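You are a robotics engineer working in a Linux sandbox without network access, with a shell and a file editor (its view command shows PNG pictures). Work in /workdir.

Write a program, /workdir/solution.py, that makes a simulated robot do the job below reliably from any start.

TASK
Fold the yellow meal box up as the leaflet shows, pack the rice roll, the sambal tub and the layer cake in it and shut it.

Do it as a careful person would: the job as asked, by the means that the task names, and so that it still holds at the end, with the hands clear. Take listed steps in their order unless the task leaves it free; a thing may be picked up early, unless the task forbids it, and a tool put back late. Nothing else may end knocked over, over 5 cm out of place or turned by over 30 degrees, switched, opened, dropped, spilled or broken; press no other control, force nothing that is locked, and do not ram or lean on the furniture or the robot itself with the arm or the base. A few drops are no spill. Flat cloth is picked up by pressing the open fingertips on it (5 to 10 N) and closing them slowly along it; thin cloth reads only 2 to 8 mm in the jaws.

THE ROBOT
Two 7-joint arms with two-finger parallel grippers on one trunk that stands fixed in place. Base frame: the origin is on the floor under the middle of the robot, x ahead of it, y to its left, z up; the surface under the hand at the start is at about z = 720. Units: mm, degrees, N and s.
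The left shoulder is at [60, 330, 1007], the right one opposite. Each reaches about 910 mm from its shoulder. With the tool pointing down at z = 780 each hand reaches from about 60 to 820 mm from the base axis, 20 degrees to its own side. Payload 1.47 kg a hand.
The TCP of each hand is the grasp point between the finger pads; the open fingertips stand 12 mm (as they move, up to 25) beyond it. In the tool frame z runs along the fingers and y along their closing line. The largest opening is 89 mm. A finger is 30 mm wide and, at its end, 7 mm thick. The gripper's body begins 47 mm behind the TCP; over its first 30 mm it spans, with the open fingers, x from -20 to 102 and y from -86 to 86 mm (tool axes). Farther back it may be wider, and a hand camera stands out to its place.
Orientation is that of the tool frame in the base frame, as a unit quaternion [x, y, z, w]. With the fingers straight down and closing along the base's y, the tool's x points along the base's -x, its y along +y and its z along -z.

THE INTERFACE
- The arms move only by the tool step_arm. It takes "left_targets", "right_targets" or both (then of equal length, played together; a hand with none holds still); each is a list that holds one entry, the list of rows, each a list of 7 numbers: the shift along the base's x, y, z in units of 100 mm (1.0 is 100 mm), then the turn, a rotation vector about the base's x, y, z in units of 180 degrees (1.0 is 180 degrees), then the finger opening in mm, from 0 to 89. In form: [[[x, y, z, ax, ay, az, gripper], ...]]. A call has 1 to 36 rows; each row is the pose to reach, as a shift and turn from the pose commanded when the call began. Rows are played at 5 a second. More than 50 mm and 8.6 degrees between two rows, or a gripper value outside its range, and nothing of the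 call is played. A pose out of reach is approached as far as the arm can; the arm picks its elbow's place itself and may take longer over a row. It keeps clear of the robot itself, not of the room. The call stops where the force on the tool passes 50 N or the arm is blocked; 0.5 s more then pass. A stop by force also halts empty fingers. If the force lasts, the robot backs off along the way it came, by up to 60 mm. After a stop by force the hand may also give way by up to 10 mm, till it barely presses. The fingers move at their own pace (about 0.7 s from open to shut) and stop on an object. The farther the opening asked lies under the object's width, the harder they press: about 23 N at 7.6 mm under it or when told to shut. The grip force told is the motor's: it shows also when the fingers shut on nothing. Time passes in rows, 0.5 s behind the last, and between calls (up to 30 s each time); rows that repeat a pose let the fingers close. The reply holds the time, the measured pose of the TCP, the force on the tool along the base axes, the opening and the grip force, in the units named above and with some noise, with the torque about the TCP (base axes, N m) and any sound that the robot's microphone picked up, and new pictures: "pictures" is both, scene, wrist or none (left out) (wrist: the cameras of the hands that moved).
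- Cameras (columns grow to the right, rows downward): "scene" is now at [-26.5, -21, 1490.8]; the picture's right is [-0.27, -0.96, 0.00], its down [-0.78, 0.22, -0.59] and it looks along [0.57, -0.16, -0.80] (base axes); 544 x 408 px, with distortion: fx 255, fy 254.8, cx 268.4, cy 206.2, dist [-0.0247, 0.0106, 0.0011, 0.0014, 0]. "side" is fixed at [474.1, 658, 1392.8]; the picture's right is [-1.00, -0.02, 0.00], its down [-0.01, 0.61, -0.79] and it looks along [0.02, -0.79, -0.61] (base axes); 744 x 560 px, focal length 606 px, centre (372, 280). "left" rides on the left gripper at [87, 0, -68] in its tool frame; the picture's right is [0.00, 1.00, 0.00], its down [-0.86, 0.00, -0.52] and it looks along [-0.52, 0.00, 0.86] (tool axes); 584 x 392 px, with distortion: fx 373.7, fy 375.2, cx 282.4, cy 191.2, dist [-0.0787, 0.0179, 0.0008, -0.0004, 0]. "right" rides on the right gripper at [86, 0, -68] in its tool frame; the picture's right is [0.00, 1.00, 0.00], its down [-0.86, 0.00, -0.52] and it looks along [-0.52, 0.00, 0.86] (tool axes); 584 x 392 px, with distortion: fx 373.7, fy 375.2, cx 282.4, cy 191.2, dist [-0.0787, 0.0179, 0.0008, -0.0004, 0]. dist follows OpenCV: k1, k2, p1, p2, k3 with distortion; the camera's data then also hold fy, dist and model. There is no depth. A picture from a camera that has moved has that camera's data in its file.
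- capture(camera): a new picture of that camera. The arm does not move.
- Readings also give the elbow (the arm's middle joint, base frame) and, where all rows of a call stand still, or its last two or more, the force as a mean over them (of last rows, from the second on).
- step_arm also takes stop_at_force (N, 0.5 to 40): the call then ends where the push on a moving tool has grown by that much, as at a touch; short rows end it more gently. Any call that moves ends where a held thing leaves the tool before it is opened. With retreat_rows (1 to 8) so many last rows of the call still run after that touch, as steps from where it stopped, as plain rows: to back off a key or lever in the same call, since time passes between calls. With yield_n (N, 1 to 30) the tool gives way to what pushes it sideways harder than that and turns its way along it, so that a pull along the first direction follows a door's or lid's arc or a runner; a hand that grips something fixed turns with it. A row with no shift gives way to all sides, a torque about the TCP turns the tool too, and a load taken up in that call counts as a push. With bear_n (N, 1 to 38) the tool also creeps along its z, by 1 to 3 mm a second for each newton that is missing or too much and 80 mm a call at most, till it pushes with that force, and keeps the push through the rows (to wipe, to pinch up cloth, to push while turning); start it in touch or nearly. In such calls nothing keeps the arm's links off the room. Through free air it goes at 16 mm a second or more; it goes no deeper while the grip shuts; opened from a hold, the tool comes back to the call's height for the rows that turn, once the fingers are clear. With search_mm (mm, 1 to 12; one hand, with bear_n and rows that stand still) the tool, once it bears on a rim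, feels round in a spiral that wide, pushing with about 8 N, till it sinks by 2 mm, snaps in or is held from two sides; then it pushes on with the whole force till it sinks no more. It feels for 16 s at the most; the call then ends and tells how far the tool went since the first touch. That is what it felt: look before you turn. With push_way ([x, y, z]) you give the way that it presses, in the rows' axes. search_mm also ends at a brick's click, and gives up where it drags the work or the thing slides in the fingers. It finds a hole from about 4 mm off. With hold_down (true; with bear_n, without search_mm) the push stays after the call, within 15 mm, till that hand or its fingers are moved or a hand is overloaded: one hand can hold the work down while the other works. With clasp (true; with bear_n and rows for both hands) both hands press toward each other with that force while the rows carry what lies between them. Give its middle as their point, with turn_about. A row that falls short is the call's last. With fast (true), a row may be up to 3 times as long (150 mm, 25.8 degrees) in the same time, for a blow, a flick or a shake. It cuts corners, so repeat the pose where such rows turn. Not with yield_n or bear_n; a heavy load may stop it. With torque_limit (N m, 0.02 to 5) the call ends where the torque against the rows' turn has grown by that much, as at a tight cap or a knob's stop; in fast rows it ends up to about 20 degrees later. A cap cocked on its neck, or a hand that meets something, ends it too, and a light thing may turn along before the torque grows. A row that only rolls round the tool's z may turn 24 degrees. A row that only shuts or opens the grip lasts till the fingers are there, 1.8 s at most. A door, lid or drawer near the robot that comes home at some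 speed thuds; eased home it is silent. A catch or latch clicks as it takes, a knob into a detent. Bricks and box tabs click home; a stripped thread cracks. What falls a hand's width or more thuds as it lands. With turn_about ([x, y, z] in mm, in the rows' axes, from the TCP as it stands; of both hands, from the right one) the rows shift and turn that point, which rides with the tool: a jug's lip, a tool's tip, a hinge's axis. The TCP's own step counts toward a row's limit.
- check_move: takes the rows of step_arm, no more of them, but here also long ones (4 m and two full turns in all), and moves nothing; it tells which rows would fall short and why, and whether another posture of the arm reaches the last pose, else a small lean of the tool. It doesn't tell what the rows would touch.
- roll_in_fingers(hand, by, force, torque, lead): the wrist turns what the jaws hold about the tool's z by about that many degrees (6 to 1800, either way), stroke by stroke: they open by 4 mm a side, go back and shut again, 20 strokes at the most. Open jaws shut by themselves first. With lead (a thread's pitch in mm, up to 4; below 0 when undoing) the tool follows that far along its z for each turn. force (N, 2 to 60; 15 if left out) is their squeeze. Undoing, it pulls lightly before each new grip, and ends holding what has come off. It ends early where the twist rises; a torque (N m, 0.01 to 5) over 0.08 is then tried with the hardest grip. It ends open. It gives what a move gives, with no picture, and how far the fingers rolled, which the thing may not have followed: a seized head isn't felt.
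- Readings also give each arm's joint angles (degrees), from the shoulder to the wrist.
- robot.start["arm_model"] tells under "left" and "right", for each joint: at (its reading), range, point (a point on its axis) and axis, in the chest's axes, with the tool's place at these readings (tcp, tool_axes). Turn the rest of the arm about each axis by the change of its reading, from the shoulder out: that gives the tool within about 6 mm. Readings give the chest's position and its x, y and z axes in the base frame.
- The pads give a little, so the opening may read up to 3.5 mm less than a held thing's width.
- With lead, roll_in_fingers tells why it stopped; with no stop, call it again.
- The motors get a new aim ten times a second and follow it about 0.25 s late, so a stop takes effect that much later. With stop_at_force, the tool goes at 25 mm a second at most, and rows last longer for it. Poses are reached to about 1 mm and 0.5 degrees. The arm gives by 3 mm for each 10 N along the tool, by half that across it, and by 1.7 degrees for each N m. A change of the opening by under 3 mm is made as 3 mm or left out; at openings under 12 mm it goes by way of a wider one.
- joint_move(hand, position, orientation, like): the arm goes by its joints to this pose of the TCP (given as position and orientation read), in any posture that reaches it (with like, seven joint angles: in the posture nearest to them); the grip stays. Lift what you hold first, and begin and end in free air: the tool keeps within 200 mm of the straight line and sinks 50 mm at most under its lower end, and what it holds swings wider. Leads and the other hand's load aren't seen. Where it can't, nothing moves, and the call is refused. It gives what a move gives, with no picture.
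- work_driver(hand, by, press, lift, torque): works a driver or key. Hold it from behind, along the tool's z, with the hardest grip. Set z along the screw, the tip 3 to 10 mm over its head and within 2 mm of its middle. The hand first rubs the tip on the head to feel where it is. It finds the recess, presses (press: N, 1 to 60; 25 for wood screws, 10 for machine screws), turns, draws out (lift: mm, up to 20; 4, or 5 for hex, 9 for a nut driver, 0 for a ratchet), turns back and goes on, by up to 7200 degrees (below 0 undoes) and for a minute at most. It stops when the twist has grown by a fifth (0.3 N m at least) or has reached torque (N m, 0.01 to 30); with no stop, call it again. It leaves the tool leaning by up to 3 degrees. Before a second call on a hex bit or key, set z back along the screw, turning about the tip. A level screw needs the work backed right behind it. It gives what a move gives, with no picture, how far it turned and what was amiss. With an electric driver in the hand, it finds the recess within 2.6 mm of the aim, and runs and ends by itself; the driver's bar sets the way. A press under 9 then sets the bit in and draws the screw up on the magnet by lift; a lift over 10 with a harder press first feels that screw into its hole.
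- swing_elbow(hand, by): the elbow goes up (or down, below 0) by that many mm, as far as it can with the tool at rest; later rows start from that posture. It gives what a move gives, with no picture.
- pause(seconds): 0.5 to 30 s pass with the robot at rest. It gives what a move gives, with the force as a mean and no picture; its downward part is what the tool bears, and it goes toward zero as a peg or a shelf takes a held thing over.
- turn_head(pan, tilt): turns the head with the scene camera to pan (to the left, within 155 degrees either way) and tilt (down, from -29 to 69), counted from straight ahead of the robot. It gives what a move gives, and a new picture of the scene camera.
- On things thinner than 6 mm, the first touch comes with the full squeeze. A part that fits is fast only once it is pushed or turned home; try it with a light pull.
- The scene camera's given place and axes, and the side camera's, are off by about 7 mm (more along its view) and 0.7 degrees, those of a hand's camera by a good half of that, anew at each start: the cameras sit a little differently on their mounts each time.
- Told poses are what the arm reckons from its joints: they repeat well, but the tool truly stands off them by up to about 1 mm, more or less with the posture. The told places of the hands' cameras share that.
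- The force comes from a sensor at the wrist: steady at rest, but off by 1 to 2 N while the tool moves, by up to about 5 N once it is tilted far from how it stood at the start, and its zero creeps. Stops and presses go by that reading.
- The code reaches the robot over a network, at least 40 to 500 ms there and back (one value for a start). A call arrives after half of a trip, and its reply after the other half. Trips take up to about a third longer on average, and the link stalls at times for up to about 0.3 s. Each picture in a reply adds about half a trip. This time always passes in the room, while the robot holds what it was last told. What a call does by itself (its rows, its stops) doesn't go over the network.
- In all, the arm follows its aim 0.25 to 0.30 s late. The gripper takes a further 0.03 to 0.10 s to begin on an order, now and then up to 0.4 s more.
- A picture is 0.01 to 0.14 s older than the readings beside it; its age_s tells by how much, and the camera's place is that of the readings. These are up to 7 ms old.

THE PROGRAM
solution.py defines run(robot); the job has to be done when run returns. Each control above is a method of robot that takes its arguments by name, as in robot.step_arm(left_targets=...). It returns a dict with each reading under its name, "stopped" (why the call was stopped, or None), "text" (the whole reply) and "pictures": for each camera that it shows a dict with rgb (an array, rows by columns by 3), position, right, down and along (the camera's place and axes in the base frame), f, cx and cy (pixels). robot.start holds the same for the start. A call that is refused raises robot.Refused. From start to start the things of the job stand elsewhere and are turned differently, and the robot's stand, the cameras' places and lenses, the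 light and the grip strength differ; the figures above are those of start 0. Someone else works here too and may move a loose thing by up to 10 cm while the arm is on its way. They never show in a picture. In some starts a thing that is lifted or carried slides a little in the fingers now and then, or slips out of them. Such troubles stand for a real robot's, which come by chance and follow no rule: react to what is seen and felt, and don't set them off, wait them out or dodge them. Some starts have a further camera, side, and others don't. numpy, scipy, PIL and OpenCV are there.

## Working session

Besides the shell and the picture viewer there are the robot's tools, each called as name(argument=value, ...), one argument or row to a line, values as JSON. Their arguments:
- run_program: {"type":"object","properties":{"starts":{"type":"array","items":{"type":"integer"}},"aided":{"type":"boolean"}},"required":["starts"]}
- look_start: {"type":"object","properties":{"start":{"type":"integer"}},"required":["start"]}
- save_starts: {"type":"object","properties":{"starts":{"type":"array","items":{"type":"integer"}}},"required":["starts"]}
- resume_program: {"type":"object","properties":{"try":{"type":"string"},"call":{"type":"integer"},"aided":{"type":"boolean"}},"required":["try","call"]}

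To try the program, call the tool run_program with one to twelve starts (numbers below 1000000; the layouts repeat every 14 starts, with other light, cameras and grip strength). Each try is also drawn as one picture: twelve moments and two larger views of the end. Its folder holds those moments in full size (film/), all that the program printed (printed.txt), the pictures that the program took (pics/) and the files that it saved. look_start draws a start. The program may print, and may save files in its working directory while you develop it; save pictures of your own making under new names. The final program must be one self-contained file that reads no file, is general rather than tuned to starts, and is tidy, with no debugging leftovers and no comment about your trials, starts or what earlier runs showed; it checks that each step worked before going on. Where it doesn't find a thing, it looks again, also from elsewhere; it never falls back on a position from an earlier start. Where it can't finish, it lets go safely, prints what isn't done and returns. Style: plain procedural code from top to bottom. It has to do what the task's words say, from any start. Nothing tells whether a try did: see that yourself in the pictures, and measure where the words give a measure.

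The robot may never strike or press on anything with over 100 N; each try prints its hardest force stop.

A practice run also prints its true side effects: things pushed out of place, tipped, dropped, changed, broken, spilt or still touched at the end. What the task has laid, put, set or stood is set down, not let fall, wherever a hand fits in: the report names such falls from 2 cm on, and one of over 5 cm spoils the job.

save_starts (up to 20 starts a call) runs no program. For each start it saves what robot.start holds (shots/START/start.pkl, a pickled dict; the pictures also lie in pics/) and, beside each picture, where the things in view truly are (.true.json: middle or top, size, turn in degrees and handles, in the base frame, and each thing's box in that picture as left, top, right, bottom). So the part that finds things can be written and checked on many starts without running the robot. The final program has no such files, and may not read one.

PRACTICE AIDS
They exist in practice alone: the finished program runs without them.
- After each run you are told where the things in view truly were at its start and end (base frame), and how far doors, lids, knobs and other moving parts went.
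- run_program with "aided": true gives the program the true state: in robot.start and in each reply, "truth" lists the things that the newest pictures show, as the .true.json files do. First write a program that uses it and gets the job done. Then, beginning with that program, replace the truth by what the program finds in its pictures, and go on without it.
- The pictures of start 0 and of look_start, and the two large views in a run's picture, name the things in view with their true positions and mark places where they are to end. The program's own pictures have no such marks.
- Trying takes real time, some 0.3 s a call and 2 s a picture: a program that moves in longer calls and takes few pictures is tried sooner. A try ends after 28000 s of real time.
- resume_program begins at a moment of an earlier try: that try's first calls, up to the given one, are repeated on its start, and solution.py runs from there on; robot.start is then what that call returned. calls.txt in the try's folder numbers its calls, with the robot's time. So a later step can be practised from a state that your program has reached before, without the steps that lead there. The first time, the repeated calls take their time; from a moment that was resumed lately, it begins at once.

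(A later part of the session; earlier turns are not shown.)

run_program(
  starts=[2,5,9,12],
  aided=true,
)

```text
start 2: the program ran to its end; ended at 584 s after 289 calls; force stops 0; side effects: none; picture: runs/053_start2/film.png
truly, at the start (base frame, mm): yellow meal box middle [517.0, -142.0, 721.0], turned -12.0 degrees; rice roll middle [458.0, -441.0, 738.0], turned 91.0 degrees; yellow meal box inside top [517.0, -141.0, 723.0], turned -12.0 degrees; sambal tub middle [533.0, -439.0, 738.0], turned 91.0 degrees; layer cake middle [607.0, -437.0, 738.0], turned 91.0 degrees; yellow meal box left back ear middle [421.0, -16.0, 721.0], turned to 0.0 degrees (shut 90.0, open 0.0); yellow meal box left side middle [399.0, -117.0, 721.0], turned to -0.0 degrees (shut 90.0, open 0.0); yellow meal box back wall middle [539.0, -39.0, 721.0], turned to -0.0 degrees (shut 90.0, open 0.0); yellow meal box left lid wing middle [455.0, 86.0, 721.0], turned to 0.0 degrees (shut 90.0, open 0.0); yellow meal box lid middle [561.0, 59.0, 721.0], turned to 0.0 degrees (shut 90.0, open 0.0); yellow meal box left front ear middle [377.0, -217.0, 721.0], turned to -0.0 degrees (shut 90.0, open 0.0); serving tray middle [533.0, -439.0, 725.0], turned 91.0 degrees; yellow meal box front wall middle [494.0, -246.0, 721.0], turned to -0.0 degrees (shut 90.0, open 0.0); yellow meal box right back ear middle [656.0, -68.0, 721.0], turned to 0.0 degrees (shut 90.0, open 0.0); yellow meal box right side middle [635.0, -168.0, 721.0], turned to -0.0 degrees (shut 90.0, open 0.0); yellow meal box wall top middle [487.0, -277.0, 721.0], turned to -0.0 degrees (shut 90.0, open 0.0)
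truly, at the end (base frame, mm): yellow meal box middle [529.0, -68.0, 722.0], turned -17.0 degrees; rice roll middle [458.0, -441.0, 738.0], turned 91.0 degrees; yellow meal box inside top [529.0, -66.0, 723.0], turned -17.0 degrees; sambal tub middle [533.0, -439.0, 738.0], turned 91.0 degrees; layer cake middle [607.0, -437.0, 738.0], turned 91.0 degrees; yellow meal box left lid wing middle [508.0, 158.0, 744.0], turned to 93.3 degrees (shut 90.0, open 0.0); yellow meal box lid middle [589.0, 129.0, 721.0], turned to 0.0 degrees (shut 90.0, open 0.0); yellow meal box lid flap middle [617.0, 221.0, 722.0], turned to 0.1 degrees (shut 90.0, open 0.0); yellow meal box back wall middle [560.0, 33.0, 722.0], turned to -0.0 degrees (shut 90.0, open 0.0); yellow meal box right lid wing middle [694.0, 101.0, 722.0], turned to 0.1 degrees (shut 90.0, open 0.0); yellow meal box left back ear middle [491.0, 19.0, 750.0], turned to 91.6 degrees (shut 90.0, open 0.0); yellow meal box right back ear middle [608.0, -17.0, 750.0], turned to 92.7 degrees (shut 90.0, open 0.0); yellow meal box left side middle [441.0, -41.0, 751.0], turned to 90.2 degrees (shut 90.0, open 0.0); yellow meal box right side middle [616.0, -94.0, 751.0], turned to 91.3 degrees (shut 90.0, open 0.0); yellow meal box inner wall middle [508.0, -135.0, 751.0], turned to 89.9 degrees (shut 90.0, open 0.0); yellow meal box wall top middle [507.0, -138.0, 780.0], turned to 89.4 degrees (shut 90.0, open 0.0)
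truly, parts that move: yellow meal box left back ear turns from 90 (shut) to 0 (open) degrees: 0 at the start, -48.4 to 160.2 on the way, 91.6 at the end; yellow meal box left side turns from 90 (shut) to 0 (open) degrees: -0 at the start, -0 to 152 on the way, 90.2 at the end; yellow meal box back wall turns from 90 (shut) to 0 (open) degrees: -0 at the start, -0.2 to 4.1 on the way, -0 at the end; yellow meal box left lid wing turns from 90 (shut) to 0 (open) degrees: 0 at the start, 0 to 159 on the way, 93.3 at the end; yellow meal box lid turns from 90 (shut) to 0 (open) degrees: 0 at the start, 0 to 0.1 on the way, 0 at the end; yellow meal box left front ear turns from 90 (shut) to 0 (open) degrees: -0 at the start, -48.4 to 155.3 on the way, 89.6 at the end; yellow meal box front wall turns from 90 (shut) to 0 (open) degrees: -0 at the start, -0.5 to 90.5 on the way, 89.5 at the end; yellow meal box right back ear turns from 90 (shut) to 0 (open) degrees: 0 at the start, -68.1 to 158.1 on the way, 92.7 at the end
Trying to crease the right wing: a pose is out of reach
Trying to crease the right wing: a pose is out of reach
Trying to crease the right wing: a pose is out of reach
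The hands could not be taken clear: a pose is out of reach
Not done: crease the right wing, crease the flap, raise the back wall, pack the rice roll, pack the sambal tub, pack the layer cake, shut the lid

start 5: the program ran to its end; ended at 536 s after 286 calls; force stops 0; side effects: none; picture: runs/053_start5/film.png
truly, at the start (base frame, mm): yellow meal box middle [601.0, 39.0, 721.0], turned -6.0 degrees; rice roll middle [670.0, -350.0, 738.0], turned -116.0 degrees; yellow meal box inside top [602.0, 41.0, 723.0], turned -6.0 degrees; sambal tub middle [603.0, -317.0, 738.0], turned -116.0 degrees; layer cake middle [535.0, -284.0, 738.0], turned -116.0 degrees; yellow meal box left side middle [482.0, 52.0, 721.0], turned to -0.0 degrees (shut 90.0, open 0.0); yellow meal box left front ear middle [470.0, -50.0, 721.0], turned to -0.0 degrees (shut 90.0, open 0.0); yellow meal box left back ear middle [493.0, 154.0, 721.0], turned to 0.0 degrees (shut 90.0, open 0.0); yellow meal box front wall middle [590.0, -66.0, 721.0], turned to -0.0 degrees (shut 90.0, open 0.0); yellow meal box back wall middle [613.0, 144.0, 721.0], turned to -0.0 degrees (shut 90.0, open 0.0); yellow meal box wall top middle [586.0, -98.0, 721.0], turned to -0.0 degrees (shut 90.0, open 0.0); yellow meal box left lid wing middle [516.0, 259.0, 721.0], turned to 0.0 degrees (shut 90.0, open 0.0); yellow meal box inner wall middle [583.0, -130.0, 721.0], turned to 0.0 degrees (shut 90.0, open 0.0); serving tray middle [603.0, -317.0, 725.0], turned -116.0 degrees; yellow meal box lid middle [624.0, 244.0, 721.0], turned to 0.0 degrees (shut 90.0, open 0.0); yellow meal box right side middle [721.0, 26.0, 721.0], turned to -0.0 degrees (shut 90.0, open 0.0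)
truly, at the end (base frame, mm): yellow meal box middle [530.0, -66.0, 722.0], turned -15.0 degrees; rice roll middle [670.0, -350.0, 738.0], turned -116.0 degrees; yellow meal box inside top [531.0, -65.0, 723.0], turned -15.0 degrees; sambal tub middle [603.0, -317.0, 738.0], turned -116.0 degrees; layer cake middle [535.0, -284.0, 738.0], turned -116.0 degrees; yellow meal box left lid wing middle [500.0, 158.0, 744.0], turned to 92.6 degrees (shut 90.0, open 0.0); yellow meal box lid middle [583.0, 133.0, 721.0], turned to 0.0 degrees (shut 90.0, open 0.0); yellow meal box lid flap middle [607.0, 226.0, 722.0], turned to 0.1 degrees (shut 90.0, open 0.0); yellow meal box back wall middle [557.0, 36.0, 722.0], turned to -0.0 degrees (shut 90.0, open 0.0); yellow meal box right lid wing middle [689.0, 109.0, 722.0], turned to 0.1 degrees (shut 90.0, open 0.0); yellow meal box left back ear middle [489.0, 19.0, 750.0], turned to 91.3 degrees (shut 90.0, open 0.0); yellow meal box right back ear middle [608.0, -12.0, 750.0], turned to 91.7 degrees (shut 90.0, open 0.0); yellow meal box left side middle [442.0, -43.0, 751.0], turned to 91.2 degrees (shut 90.0, open 0.0); yellow meal box right side middle [618.0, -89.0, 751.0], turned to 91.3 degrees (shut 90.0, open 0.0); yellow meal box inner wall middle [513.0, -134.0, 751.0], turned to 90.2 degrees (shut 90.0, open 0.0); yellow meal box wall top middle [512.0, -137.0, 780.0], turned to 89.1 degrees (shut 90.0, open 0.0)
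truly, parts that move: yellow meal box left side turns from 90 (shut) to 0 (open) degrees: -0 at the start, -0 to 154.1 on the way, 91.2 at the end; yellow meal box left front ear turns from 90 (shut) to 0 (open) degrees: -0 at the start, -56 to 155.9 on the way, 89.6 at the end; yellow meal box left back ear turns from 90 (shut) to 0 (open) degrees: 0 at the start, -55.9 to 155.6 on the way, 91.3 at the end; yellow meal box front wall turns from 90 (shut) to 0 (open) degrees: -0 at the start, -0.3 to 90.4 on the way, 89.5 at the end; yellow meal box back wall turns from 90 (shut) to 0 (open) degrees: -0 at the start, -0.2 to 4.4 on the way, -0 at the end; yellow meal box wall top turns from 90 (shut) to 0 (open) degrees: -0 at the start, -0 to 98.5 on the way, 89.1 at the end; yellow meal box left lid wing turns from 90 (shut) to 0 (open) degrees: 0 at the start, 0 to 158.1 on the way, 92.6 at the end; yellow meal box inner wall turns from 90 (shut) to 0 (open) degrees: 0 at the start, 0 to 109.3 on the way, 90.2 at the end
Trying to crease the right wing: a pose is out of reach
The hands could not be taken clear: a pose is out of reach
Trying to crease the right wing: a pose is out of reach
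The hands could not be taken clear: a pose is out of reach
Trying to crease the right wing: a pose is out of reach
The hands could not be taken clear: a pose is out of reach
Not done: crease the right wing, crease the flap, raise the back wall, pack the rice roll, pack the sambal tub, pack the layer cake, shut the lid

start 9: the program ran to its end; ended at 543 s after 281 calls; force stops 0; side effects: none; picture: runs/053_start9/film.png
truly, at the start (base frame, mm): yellow meal box middle [620.0, 27.0, 721.0], turned -22.0 degrees; rice roll middle [662.0, -292.0, 738.0], turned -7.0 degrees; yellow meal box inside top [621.0, 28.0, 723.0], turned -22.0 degrees; sambal tub middle [653.0, -366.0, 738.0], turned -7.0 degrees; layer cake middle [644.0, -441.0, 738.0], turned -7.0 degrees; yellow meal box left side middle [508.0, 71.0, 721.0], turned to -0.0 degrees (shut 90.0, open 0.0); yellow meal box left front ear middle [470.0, -24.0, 721.0], turned to -0.0 degrees (shut 90.0, open 0.0); serving tray middle [653.0, -366.0, 725.0], turned -7.0 degrees; yellow meal box left back ear middle [546.0, 166.0, 721.0], turned to 0.0 degrees (shut 90.0, open 0.0); yellow meal box front wall middle [581.0, -72.0, 721.0], turned to -0.0 degrees (shut 90.0, open 0.0); yellow meal box wall top middle [569.0, -102.0, 721.0], turned to -0.0 degrees (shut 90.0, open 0.0); yellow meal box inner wall middle [558.0, -131.0, 721.0], turned to -0.0 degrees (shut 90.0, open 0.0); yellow meal box back wall middle [659.0, 125.0, 721.0], turned to -0.0 degrees (shut 90.0, open 0.0); yellow meal box left lid wing middle [596.0, 262.0, 721.0], turned to 0.0 degrees (shut 90.0, open 0.0); yellow meal box right side middle [733.0, -18.0, 721.0], turned to -0.0 degrees (shut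 90.0, open 0.0); yellow meal box right front ear middle [694.0, -113.0, 721.0], turned to -0.0 degrees (shut 90.0, open 0.0)
truly, at the end (base frame, mm): yellow meal box middle [527.0, -61.0, 722.0], turned -17.0 degrees; rice roll middle [662.0, -292.0, 738.0], turned -7.0 degrees; yellow meal box inside top [528.0, -59.0, 723.0], turned -17.0 degrees; sambal tub middle [653.0, -366.0, 738.0], turned -7.0 degrees; layer cake middle [644.0, -441.0, 738.0], turned -7.0 degrees; yellow meal box left lid wing middle [508.0, 165.0, 744.0], turned to 93.7 degrees (shut 90.0, open 0.0); yellow meal box lid middle [588.0, 136.0, 721.0], turned to 0.0 degrees (shut 90.0, open 0.0); yellow meal box lid flap middle [617.0, 228.0, 722.0], turned to 0.1 degrees (shut 90.0, open 0.0); yellow meal box back wall middle [559.0, 40.0, 722.0], turned to -0.0 degrees (shut 90.0, open 0.0); yellow meal box right lid wing middle [694.0, 107.0, 722.0], turned to 0.1 degrees (shut 90.0, open 0.0); yellow meal box left back ear middle [489.0, 26.0, 750.0], turned to 92.6 degrees (shut 90.0, open 0.0); yellow meal box right back ear middle [607.0, -10.0, 750.0], turned to 91.1 degrees (shut 90.0, open 0.0); yellow meal box left side middle [440.0, -34.0, 751.0], turned to 90.3 degrees (shut 90.0, open 0.0); yellow meal box right side middle [614.0, -88.0, 751.0], turned to 91.2 degrees (shut 90.0, open 0.0); yellow meal box inner wall middle [506.0, -127.0, 751.0], turned to 89.6 degrees (shut 90.0, open 0.0); yellow meal box wall top middle [505.0, -131.0, 780.0], turned to 89.7 degrees (shut 90.0, open 0.0)
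truly, parts that move: yellow meal box left side turns from 90 (shut) to 0 (open) degrees: -0 at the start, -0 to 152.1 on the way, 90.3 at the end; yellow meal box left front ear turns from 90 (shut) to 0 (open) degrees: -0 at the start, -48.9 to 154.8 on the way, 89.6 at the end; yellow meal box left back ear turns from 90 (shut) to 0 (open) degrees: 0 at the start, -48.8 to 157.9 on the way, 92.6 at the end; yellow meal box front wall turns from 90 (shut) to 0 (open) degrees: -0 at the start, -0.6 to 90.5 on the way, 89.5 at the end; yellow meal box wall top turns from 90 (shut) to 0 (open) degrees: -0 at the start, -0 to 98.1 on the way, 89.7 at the end; yellow meal box inner wall turns from 90 (shut) to 0 (open) degrees: -0 at the start, -0 to 109.3 on the way, 89.6 at the end; yellow meal box back wall turns from 90 (shut) to 0 (open) degrees: -0 at the start, -0.2 to 4.8 on the way, -0 at the end; yellow meal box left lid wing turns from 90 (shut) to 0 (open) degrees: 0 at the start, 0 to 159.7 on the way, 93.7 at the end
Trying to crease the right wing: a pose is out of reach
The hands could not be taken clear: a pose is out of reach
Trying to crease the right wing: a pose is out of reach
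The hands could not be taken clear: a pose is out of reach
Trying to crease the right wing: a pose is out of reach
The hands could not be taken clear: a pose is out of reach
Not done: crease the right wing, crease the flap, raise the back wall, pack the rice roll, pack the sambal tub, pack the layer cake, shut the lid

start 12: the program ran to its end; ended at 928 s after 427 calls; force stops 0; side effects: none; picture: runs/053_start12/film.png
truly, at the start (base frame, mm): yellow meal box middle [522.0, -188.0, 721.0], turned 8.0 degrees; rice roll middle [475.0, -584.0, 738.0], turned 100.0 degrees; yellow meal box inside top [522.0, -186.0, 723.0], turned 8.0 degrees; sambal tub middle [549.0, -570.0, 738.0], turned 100.0 degrees; layer cake middle [623.0, -557.0, 738.0], turned 100.0 degrees; yellow meal box back wall middle [507.0, -83.0, 721.0], turned to -0.0 degrees (shut 90.0, open 0.0); yellow meal box left back ear middle [388.0, -103.0, 721.0], turned to 0.0 degrees (shut 90.0, open 0.0); yellow meal box lid middle [494.0, 16.0, 721.0], turned to 0.0 degrees (shut 90.0, open 0.0); yellow meal box left lid wing middle [385.0, 4.0, 721.0], turned to 0.0 degrees (shut 90.0, open 0.0); yellow meal box left side middle [402.0, -205.0, 721.0], turned to -0.0 degrees (shut 90.0, open 0.0); yellow meal box right back ear middle [627.0, -70.0, 721.0], turned to 0.0 degrees (shut 90.0, open 0.0); yellow meal box right lid wing middle [601.0, 34.0, 721.0], turned to 0.0 degrees (shut 90.0, open 0.0); yellow meal box lid flap middle [480.0, 111.0, 721.0], turned to 0.0 degrees (shut 90.0, open 0.0); yellow meal box right side middle [641.0, -172.0, 721.0], turned to -0.0 degrees (shut 90.0, open 0.0); yellow meal box front wall middle [536.0, -293.0,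 721.0], turned to -0.0 degrees (shut 90.0, open 0.0); yellow meal box left front ear middle [417.0, -306.0, 721.0], turned to -0.0 degrees (shut 90.0, open 0.0)
truly, at the end (base frame, mm): yellow meal box middle [522.0, -62.0, 721.0], turned -14.0 degrees; rice roll middle [490.0, -54.0, 737.0], turned -104.0 degrees; yellow meal box inside top [522.0, -60.0, 723.0], turned -14.0 degrees; sambal tub middle [564.0, -35.0, 737.0], turned 27.0 degrees; layer cake middle [547.0, -98.0, 737.0], turned -104.0 degrees; yellow meal box right lid wing middle [604.0, -78.0, 754.0], turned to 97.3 degrees (shut 90.0, open 0.0); yellow meal box right side middle [610.0, -84.0, 751.0], turned to 91.3 degrees (shut 90.0, open 0.0); yellow meal box right front ear middle [564.0, -148.0, 750.0], turned to 89.6 degrees (shut 90.0, open 0.0); yellow meal box lid middle [523.0, -55.0, 777.0], turned to 94.3 degrees (shut 90.0, open 0.0); yellow meal box right back ear middle [599.0, -6.0, 750.0], turned to 91.6 degrees (shut 90.0, open 0.0); yellow meal box wall top middle [504.0, -133.0, 780.0], turned to 89.0 degrees (shut 90.0, open 0.0); yellow meal box lid flap middle [506.0, -125.0, 749.0], turned to 85.6 degrees (shut 90.0, open 0.0); yellow meal box inner wall middle [505.0, -130.0, 751.0], turned to 90.3 degrees (shut 90.0, open 0.0); yellow meal box front wall middle [503.0, -137.0, 751.0], turned to 89.5 degrees (shut 90.0, open 0.0); yellow meal box back wall middle [540.0, 13.0, 751.0], turned to 88.1 degrees (shut 90.0, open 0.0); yellow meal box left back ear middle [479.0, 23.0, 750.0], turned to 91.3 degrees (shut 90.0, open 0.0)
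truly, parts that move: yellow meal box back wall turns from 90 (shut) to 0 (open) degrees: -0 at the start, -0.9 to 90.5 on the way, 88.1 at the end; yellow meal box left back ear turns from 90 (shut) to 0 (open) degrees: 0 at the start, -52 to 156.8 on the way, 91.3 at the end; yellow meal box lid turns from 90 (shut) to 0 (open) degrees: 0 at the start, -0.5 to 94.3 on the way, 94.3 at the end; yellow meal box left lid wing turns from 90 (shut) to 0 (open) degrees: 0 at the start, 0 to 159 on the way, 93.4 at the end; yellow meal box left side turns from 90 (shut) to 0 (open) degrees: -0 at the start, -0 to 153 on the way, 91 at the end; yellow meal box right back ear turns from 90 (shut) to 0 (open) degrees: 0 at the start, -66 to 157.1 on the way, 91.6 at the end; yellow meal box right lid wing turns from 90 (shut) to 0 (open) degrees: 0 at the start, 0 to 165.2 on the way, 97.3 at the end; yellow meal box lid flap turns from 90 (shut) to 0 (open) degrees: 0 at the start, 0 to 110.7 on the way, 85.6 at the end
Trying to shut the lid: the box does not look as it should
The box is folded, packed and shut.
```

```bash
cd /workdir; ls; ls runs | tail -20; wc -l src/*.py; cat mk.sh
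```

```text
dev
mk.sh
pics
runs
shots
solution.py
src
start0
048_start0
049_start0
049_start4
049_start8
050_start13
050_start4
050_start8
051_start1
051_start11
051_start13
051_start4
051_start7
051_start8
052_start2
052_start5
052_start9
053_start12
053_start2
053_start5
053_start9
  282 src/a_motion.py
  241 src/b1_box.py
   87 src/b2_look.py
   61 src/b3_food.py
  500 src/c_steps.py
   51 src/d_aid.py
 1222 total
#!/bin/sh
# mk.sh aid|final [extra.py]
cd /workdir
B="src/a_motion.py src/b1_box.py src/b2_look.py src/b3_food.py src/c_steps.py"
case $1 in
aid) cat $B src/d_aid.py $2 > solution.py;;
final) cat $B > solution.py;;
esac
python3 -c "import ast;ast.parse(open('solution.py').read())"
```

```bash
cd /workdir; cat src/a_motion.py; cat src/d_aid.py
```

```text
"""Fold the meal box, pack the rice roll, the sambal tub and the layer cake in it, and shut it.

Box frame: origin on the table under the middle of the base, X across the sides, Y toward the lid.
A pose is (position, rotation matrix, opening) of a TCP in the base frame. Units: mm, degrees, N, s.
Card springs back to about 0.6 of the angle it was held at, so folds are overbent and then measured.
"""
import re

import cv2
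import numpy as np
from scipy.spatial.transform import Rotation

HANDS = ('left', 'right')
DOWN = np.diag([-1.0, 1.0, -1.0])
UP = np.array([0.0, 0.0, 1.0])
HOVER = 130          # height of the fingertips between jobs and for looking
NARROW = -15         # tool x of the narrow side of the fingers that faces away from the camera
FINGER = 6.5         # thickness of a finger
CARD = 3.0           # thickness of the card
# Give of the joints (rad per N mm) and of the tool (mm per N along and across it, rad per N mm).
JOINT_GIVE = np.array([0.37, 1.05, 2.1, 0.8, 0.5, 4.0, 28.0]) * 1e-6
GIVE_ALONG, GIVE_ACROSS, GIVE_TWIST = 0.27, 0.137, 18e-6

STATE = {}           # robot, last reply, clicks heard, the hand that holds the box down
AIM = {}             # the pose last commanded to each hand
BOX = {}             # origin, yaw and fold angles of the box as last seen


class Trouble(Exception):
    """A step did not work."""


class Slipped(Trouble):
    """A thing left the fingers."""


# ---------------------------------------------------------------- geometry

def vec(*values):
    return np.array(values, float)


def sin(angle):
    return np.sin(np.radians(angle))


def cos(angle):
    return np.cos(np.radians(angle))


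def heading(direction):
    return np.degrees(np.arctan2(direction[1], direction[0]))


def turn(axis, angle):
    return Rotation.from_rotvec(vec(*axis) * np.radians(angle)).as_matrix()


def down(yaw, lean=0):
    """Fingers down, the camera toward -X at yaw 0; the wrist leans toward -Y by lean."""
    return turn((1, 0, 0), lean) @ turn(UP, yaw) @ DOWN


def box_axes():
    return turn(UP, BOX['yaw'])


def finger_reach(opening):
    """How far the fingertips stand beyond the TCP; they ride on 55 mm links."""
    return np.sqrt(55 ** 2 - (opening / 2 - 9) ** 2) - 30.04


def tip_pose(point, rotation, opening=0, x=0, y=0):
    """The pose that puts the point (x, y) of the fingertips' plane at a point of the box frame."""
    rotation = box_axes() @ rotation
    place = BOX['origin'] + box_axes() @ vec(*point)
    return place - rotation @ vec(x, y, finger_reach(opening)), rotation, opening


# ---------------------------------------------------------------- moving

def note(reply):
    STATE['reply'] = reply
    for line in reply['text'].splitlines():
        if 'heard' in line:
            STATE['clicks'] += line.count('click')
    return reply


def reading(hand, name):
    return np.array(STATE['reply'][f'{hand}_{name}'], float)


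def measured(hand):
    return reading(hand, 'position'), Rotation.from_quat(reading(hand, 'orientation')).as_matrix()


def tip_height(hand):
    position, rotation = measured(hand)
    return (position + rotation[:, 2] * finger_reach(reading(hand, 'grip_width')))[2] - BOX['origin'][2]


def pause(seconds):
    note(STATE['robot'].pause(seconds=seconds))


def line(start, end, mm=40, rows=1):
    spin = Rotation.from_matrix(end[1] @ start[1].T).as_rotvec()
    shift = end[0] - start[0]
    rows = int(np.ceil(max(rows, np.linalg.norm(shift) / mm, np.degrees(np.linalg.norm(spin)) / 8)))
    return [(start[0] + shift * t, Rotation.from_rotvec(spin * t).as_matrix() @ start[1], end[2])
            for t in np.arange(1, rows + 1) / rows]


def polyline(hand, way, mm):
    return [pose for start, end in zip([AIM[hand], *way], way) for pose in line(start, end, mm)]


def padded(paths):
    count = max(map(len, paths.values()))
    return {hand: path + path[-1:] * (count - len(path)) for hand, path in paths.items()}


def row(hand, pose):
    spin = Rotation.from_matrix(pose[1] @ AIM[hand][1].T).as_rotvec()
    return [float(value) for value in (*(pose[0] - AIM[hand][0]) / 100, *spin / np.pi, pose[2])]


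def play(paths, **options):
    """Play lists of poses for one or both hands; tells whether a touch that was asked for ended it."""
    while paths := {hand: path for hand, path in paths.items() if path}:
        paths = padded(paths)
        targets = {f'{hand}_targets': [[row(hand, pose) for pose in path[:36]]] for hand, path in paths.items()}
        reply = note(STATE['robot'].step_arm(**targets, **options))
        AIM.update({hand: path[:36][-1] for hand, path in paths.items()})
        why = reply['stopped'] or ('a pose is out of reach' if 'out of reach' in reply['text'] else '')
        if not why:
            paths = {hand: path[36:] for hand, path in paths.items()}
            continue
        # A stop leaves the hands commanded to where they are, so a pressing hand has eased off.
        wanted = dict(AIM)
        for hand in HANDS if reply['stopped'] else paths:
            AIM[hand] = (*measured(hand), AIM[hand][2])
        if 'held thing left' not in why:
            if 'stop_at_force' in options and reply['stopped']:
                return True
            raise Trouble(why)
        if STATE['carrying']:
            raise Slipped('it slipped out of the fingers')
        done = int(re.search(r'row (\d+)', why)[1]) - 1
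        rest = {hand: paths[hand][done:] if hand in paths else [wanted[hand]] for hand in HANDS}
        back = padded({hand: line(AIM[hand], path[0], rows=4) for hand, path in rest.items()})
        paths = {hand: back[hand] + rest[hand][1:] for hand in HANDS}
    return False


def go(hand, *way, mm=40, **options):
    return play({hand: polyline(hand, way, mm)}, **options)


def go_both(left, right, mm=40):
    play({'left': polyline('left', left, mm), 'right': polyline('right', right, mm)})


def raised(pose, by):
    return pose[0] + UP * by, pose[1], pose[2]


def grip(hand, opening):
    go(hand, (*AIM[hand][:2], opening))


def lean_and_yaw(hand, rotation):
    """Split a rotation into its lean from straight down and a yaw within the wrist's range."""
    axis = np.cross(-UP, rotation[:, 2])
    size = np.linalg.norm(axis)
    lean = axis / max(size, 1e-9) * np.arctan2(size, -rotation[2, 2])
    lowest = -45 if hand == 'left' else -5
    yaw = heading(-Rotation.from_rotvec(-lean).apply(rotation[:, 0]))
    return lean, (yaw - lowest) % 360 + lowest


def swing(hand, start, end):
    """Like line, but the wrist goes the way round that its range allows."""
    (lean0, yaw0), (lean1, yaw1) = lean_and_yaw(hand, start[1]), lean_and_yaw(hand, end[1])
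    angle = abs(yaw1 - yaw0) + np.degrees(np.linalg.norm(lean1 - lean0))
    rows = int(np.ceil(max(1, np.linalg.norm(end[0] - start[0]) / 45, angle / 8)))
    return [(start[0] + (end[0] - start[0]) * t,
             Rotation.from_rotvec(lean0 + (lean1 - lean0) * t).as_matrix() @ down(yaw0 + (yaw1 - yaw0) * t),
             end[2]) for t in np.arange(1, rows + 1) / rows]


def keep_elbow_up(hand):
    joints = reading(hand, 'joint angles')
    if abs(joints[1]) > 15 and abs(joints[2]) > 15:
        try:
            note(STATE['robot'].swing_elbow(hand=hand, by=150))
        except STATE['robot'].Refused:
            pass


def travel(height=115, **goals):
    """Take hands to poses: up to a TCP height over the table, across and down."""
    level = BOX['origin'][2] + height
    paths = {}
    for hand, goal in goals.items():
        start, end = (raised(pose, max(0, level - pose[0][2])) for pose in (AIM[hand], goal))
        across = swing(hand, start, end)
        wait = int(abs(goal[2] - start[2]) / 20 + 3) - len(across) if abs(goal[2] - start[2]) > 10 else 0
        paths[hand] = line(AIM[hand], start) + across + [end] * wait + line(end, goal)
    play(paths)
    for hand in goals:
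        keep_elbow_up(hand)


def take_places(left, right):
    """Take both hands to poses in the air. They part first, and turn only while they are well apart."""
    middle = (left[0][1] + right[0][1]) / 2

    def apart(pose, side):
        position, rotation, opening = pose
        return position + vec(0, side * max(0, 165 - side * (position[1] - middle)), 0), rotation, opening

    lift_hands()
    go_both([apart(AIM['left'], 1)], [apart(AIM['right'], -1)])
    travel(left=apart(left, 1), right=apart(right, -1))
    go_both([left] * 2, [right] * 2)


def hover(x, y, yaw, opening=89, height=HOVER):
    return tip_pose((x, y, height), down(yaw), opening)


def jacobian(hand):
    model = STATE['robot'].start['arm_model'][hand]
    rotation, shift, joints = np.eye(3), np.zeros(3), []
    for zero, point, axis, angle in zip(model['at'], model['point'], model['axis'], reading(hand, 'joint angles')):
        point, axis = rotation @ point + shift, rotation @ axis
        joints.append((point, axis))
        step = turn(axis, angle - zero)
        rotation, shift = step @ rotation, step @ (shift - point) + point
    tcp = rotation @ model['tcp'] + shift
    return np.array([[*np.cross(axis, tcp - point), *axis] for point, axis in joints]).T


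def pushing(hand, pose, force, x=0, y=0):
    """The aim that ends at pose while the fingertips' point (x, y) pushes with a force in the box frame."""
    position, rotation, opening = pose
    load, along, arm = -box_axes() @ vec(*force), rotation[:, 2], jacobian(hand)
    torque = np.cross(rotation @ vec(x, y, finger_reach(opening)), load)
    give = arm @ (JOINT_GIVE * (arm.T @ np.r_[load, torque]))
    give += np.r_[GIVE_ACROSS * load + (GIVE_ALONG - GIVE_ACROSS) * along * (along @ load), GIVE_TWIST * torque]
    return position - give[:3], Rotation.from_rotvec(-give[3:]).as_matrix() @ rotation, opening


def holding(sideways=(0, 0, 0)):
    """The aim of the hand that holds the box down, while it also pushes sideways."""
    hand, pose, force, corner = STATE['holder']
    return pushing(hand, pose, vec(*sideways) - UP * force, *corner)


def press(hand, point, yaw, force, lean=0):
    """Press the shut fingers on a point of the box and keep them there."""
    rotation = down(yaw, lean)
    corner = vec(-15, -5) * np.sign(np.round(rotation[2, :2], 2))
    pose = tip_pose(point, rotation, 0, *corner)
    travel(height=HOVER + 20, **{hand: raised(pose, 8)})
    STATE['holder'] = hand, pose, force, corner
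    go(hand, holding(), holding(), mm=5)
    if reading(hand, 'ft_force')[2] < force / 2:
        raise Trouble('the holding hand feels no box under it')


def lift_hands():
    """Take both hands straight up, well over the box, easing off a press first."""
    level = max(BOX['origin'][2] + HOVER + 20, np.concatenate(panel_outlines(belief()))[:, 2].max() + 65)
    if STATE['holder']:
        hand, pose = STATE['holder'][:2]
        STATE['holder'] = None
        go(hand, raised(pose, 10), mm=8)
    go_both(*([raised(AIM[hand], max(0, level - AIM[hand][0][2]))] for hand in HANDS))


# ---- development aid: tracing
import copy, pickle, sys, time
TRUTH={}; DATA=[]; CUR=['']; CALLS=[0]; MINF=[None]
AB={'left side':'Ls','right side':'Rs','left front ear':'Lfe','right front ear':'Rfe','left back ear':'Lbe','right back ear':'Rbe','front wall':'F','wall top':'T','inner wall':'I','back wall':'B','lid':'Lid','left lid wing':'Lw','right lid wing':'Rw','lid flap':'Fl'}
def upd(r):
    CALLS[0]+=1; t=r.get('truth') or []
    for x in (t['things'] if isinstance(t,dict) else t): TRUTH[x['name'].replace('yellow meal box','').strip() or 'box']=x
def tru():
    if 'box' not in TRUTH: return ''
    b=TRUTH['box']; d=box_axes().T@(vec(*b['centre'])-BOX['origin'])
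    return ' '.join(f"{v}={TRUTH[k]['now']:.0f}" for k,v in AB.items() if k in TRUTH and abs(TRUTH[k]['now'])>.5)+f" box={np.round(d).astype(int).tolist()},{b['yaw']-BOX['yaw']:.1f},{b['tilt']}"
_note=note
def note(reply):
    _note(reply); upd(reply); f=sys._getframe(1); names=[]
    while f and f.f_code.co_name!='run':
        if f.f_code.co_name not in ('play','go','go_both','traced','note'): names.append(f.f_code.co_name)
        f=f.f_back
    s=f"{CALLS[0]} {reply['time_s']:.0f}s {'<'.join(names[:2])}"
    for h in HANDS:
        p,R=measured(h); p=box_axes().T@(p+R[:,2]*finger_reach(reading(h,'grip_width'))-BOX['origin'])
        s+=f" {h[0]}{np.round(p).astype(int).tolist()}F{np.round(box_axes().T@reading(h,'ft_force')).astype(int).tolist()}g{reading(h,'grip_width'):.0f}/{reading(h,'grip_force'):.0f}".replace(', ',',')
    ex=' '.join(l for l in reply['text'].splitlines() if 'heard' in l or 'reach' in l)+' '+(reply['stopped'] or '')[:90]
    open('trace.txt','a').write(s+' '+tru()+' '+ex+'\n')
    open('q.txt','a').write(f"{CALLS[0]} "+' '.join(str(reply[h+k]) for h in HANDS for k in ('_joint angles','_elbow'))+'\n')
    return reply
def _wrap(what,fn):
    def traced(*a):
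        CUR[0]=what; open('trace.txt','a').write('== '+what+'\n')
        try: return fn(*a)
        finally:
            open('log.txt','a').write(f"{CALLS[0]} {what[-18:]}: {tru()}\n"); pickle.dump((dict(AIM),copy.deepcopy(BOX),MOUNT,SEEN,{k:v for k,v in STATE.items() if k not in ('robot','reply')}),open(f'state{CALLS[0]}.pkl','wb'))
    return traced
STEPS=tuple((s[0],_wrap(s[0],s[1]),*s[2:]) for s in STEPS)
def take(camera):
    r=STATE['robot'].capture(camera=camera); upd(r); p=dict(r['pictures'][camera]); p['camera']=camera; DATA.append(0)
    pickle.dump(dict(pic=p,truth=copy.deepcopy(TRUTH),box=copy.deepcopy(BOX),mount=dict(MOUNT),step=CUR[0],tool=measured(camera) if camera in HANDS else None,n=CALLS[0]),open(f'v{len(DATA):03d}.pkl','wb'))
    return view_of(camera,p)
_locate=locate
def locate(views,moved):
    t=time.process_time(); s=f"v{len(DATA)} {CUR[0][-14:]}"
    try:
        g=_locate(views,moved); met,due=edge_count(views,g,1.5); s+=f" sup{100*met//max(due,1)}/{due} sh{np.hypot(g['x']-BOX['origin'][0],g['y']-BOX['origin'][1]):.0f}"
        if 'box' in TRUTH:
            b=TRUTH['box']; d=turn(UP,-b['yaw'])@vec(g['x']-b['centre'][0],g['y']-b['centre'][1],0); s+=f" e{d[0]:.1f},{d[1]:.1f},{g['yaw']-b['yaw']:.1f}"
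        s+=''.join(f" {AB[n]}={g[n]:.0f}"+(f"({TRUTH[n]['now']:.0f})" if n in TRUTH else '') for n in moved); return g
    except Trouble: s+=' LOST'; raise
    finally: open('looks.txt','a').write(s+f" {time.process_time()-t:.1f}s\n")
_run=run
def run(robot):
    upd(robot.start); CALLS[0]=0; _run(robot)
```

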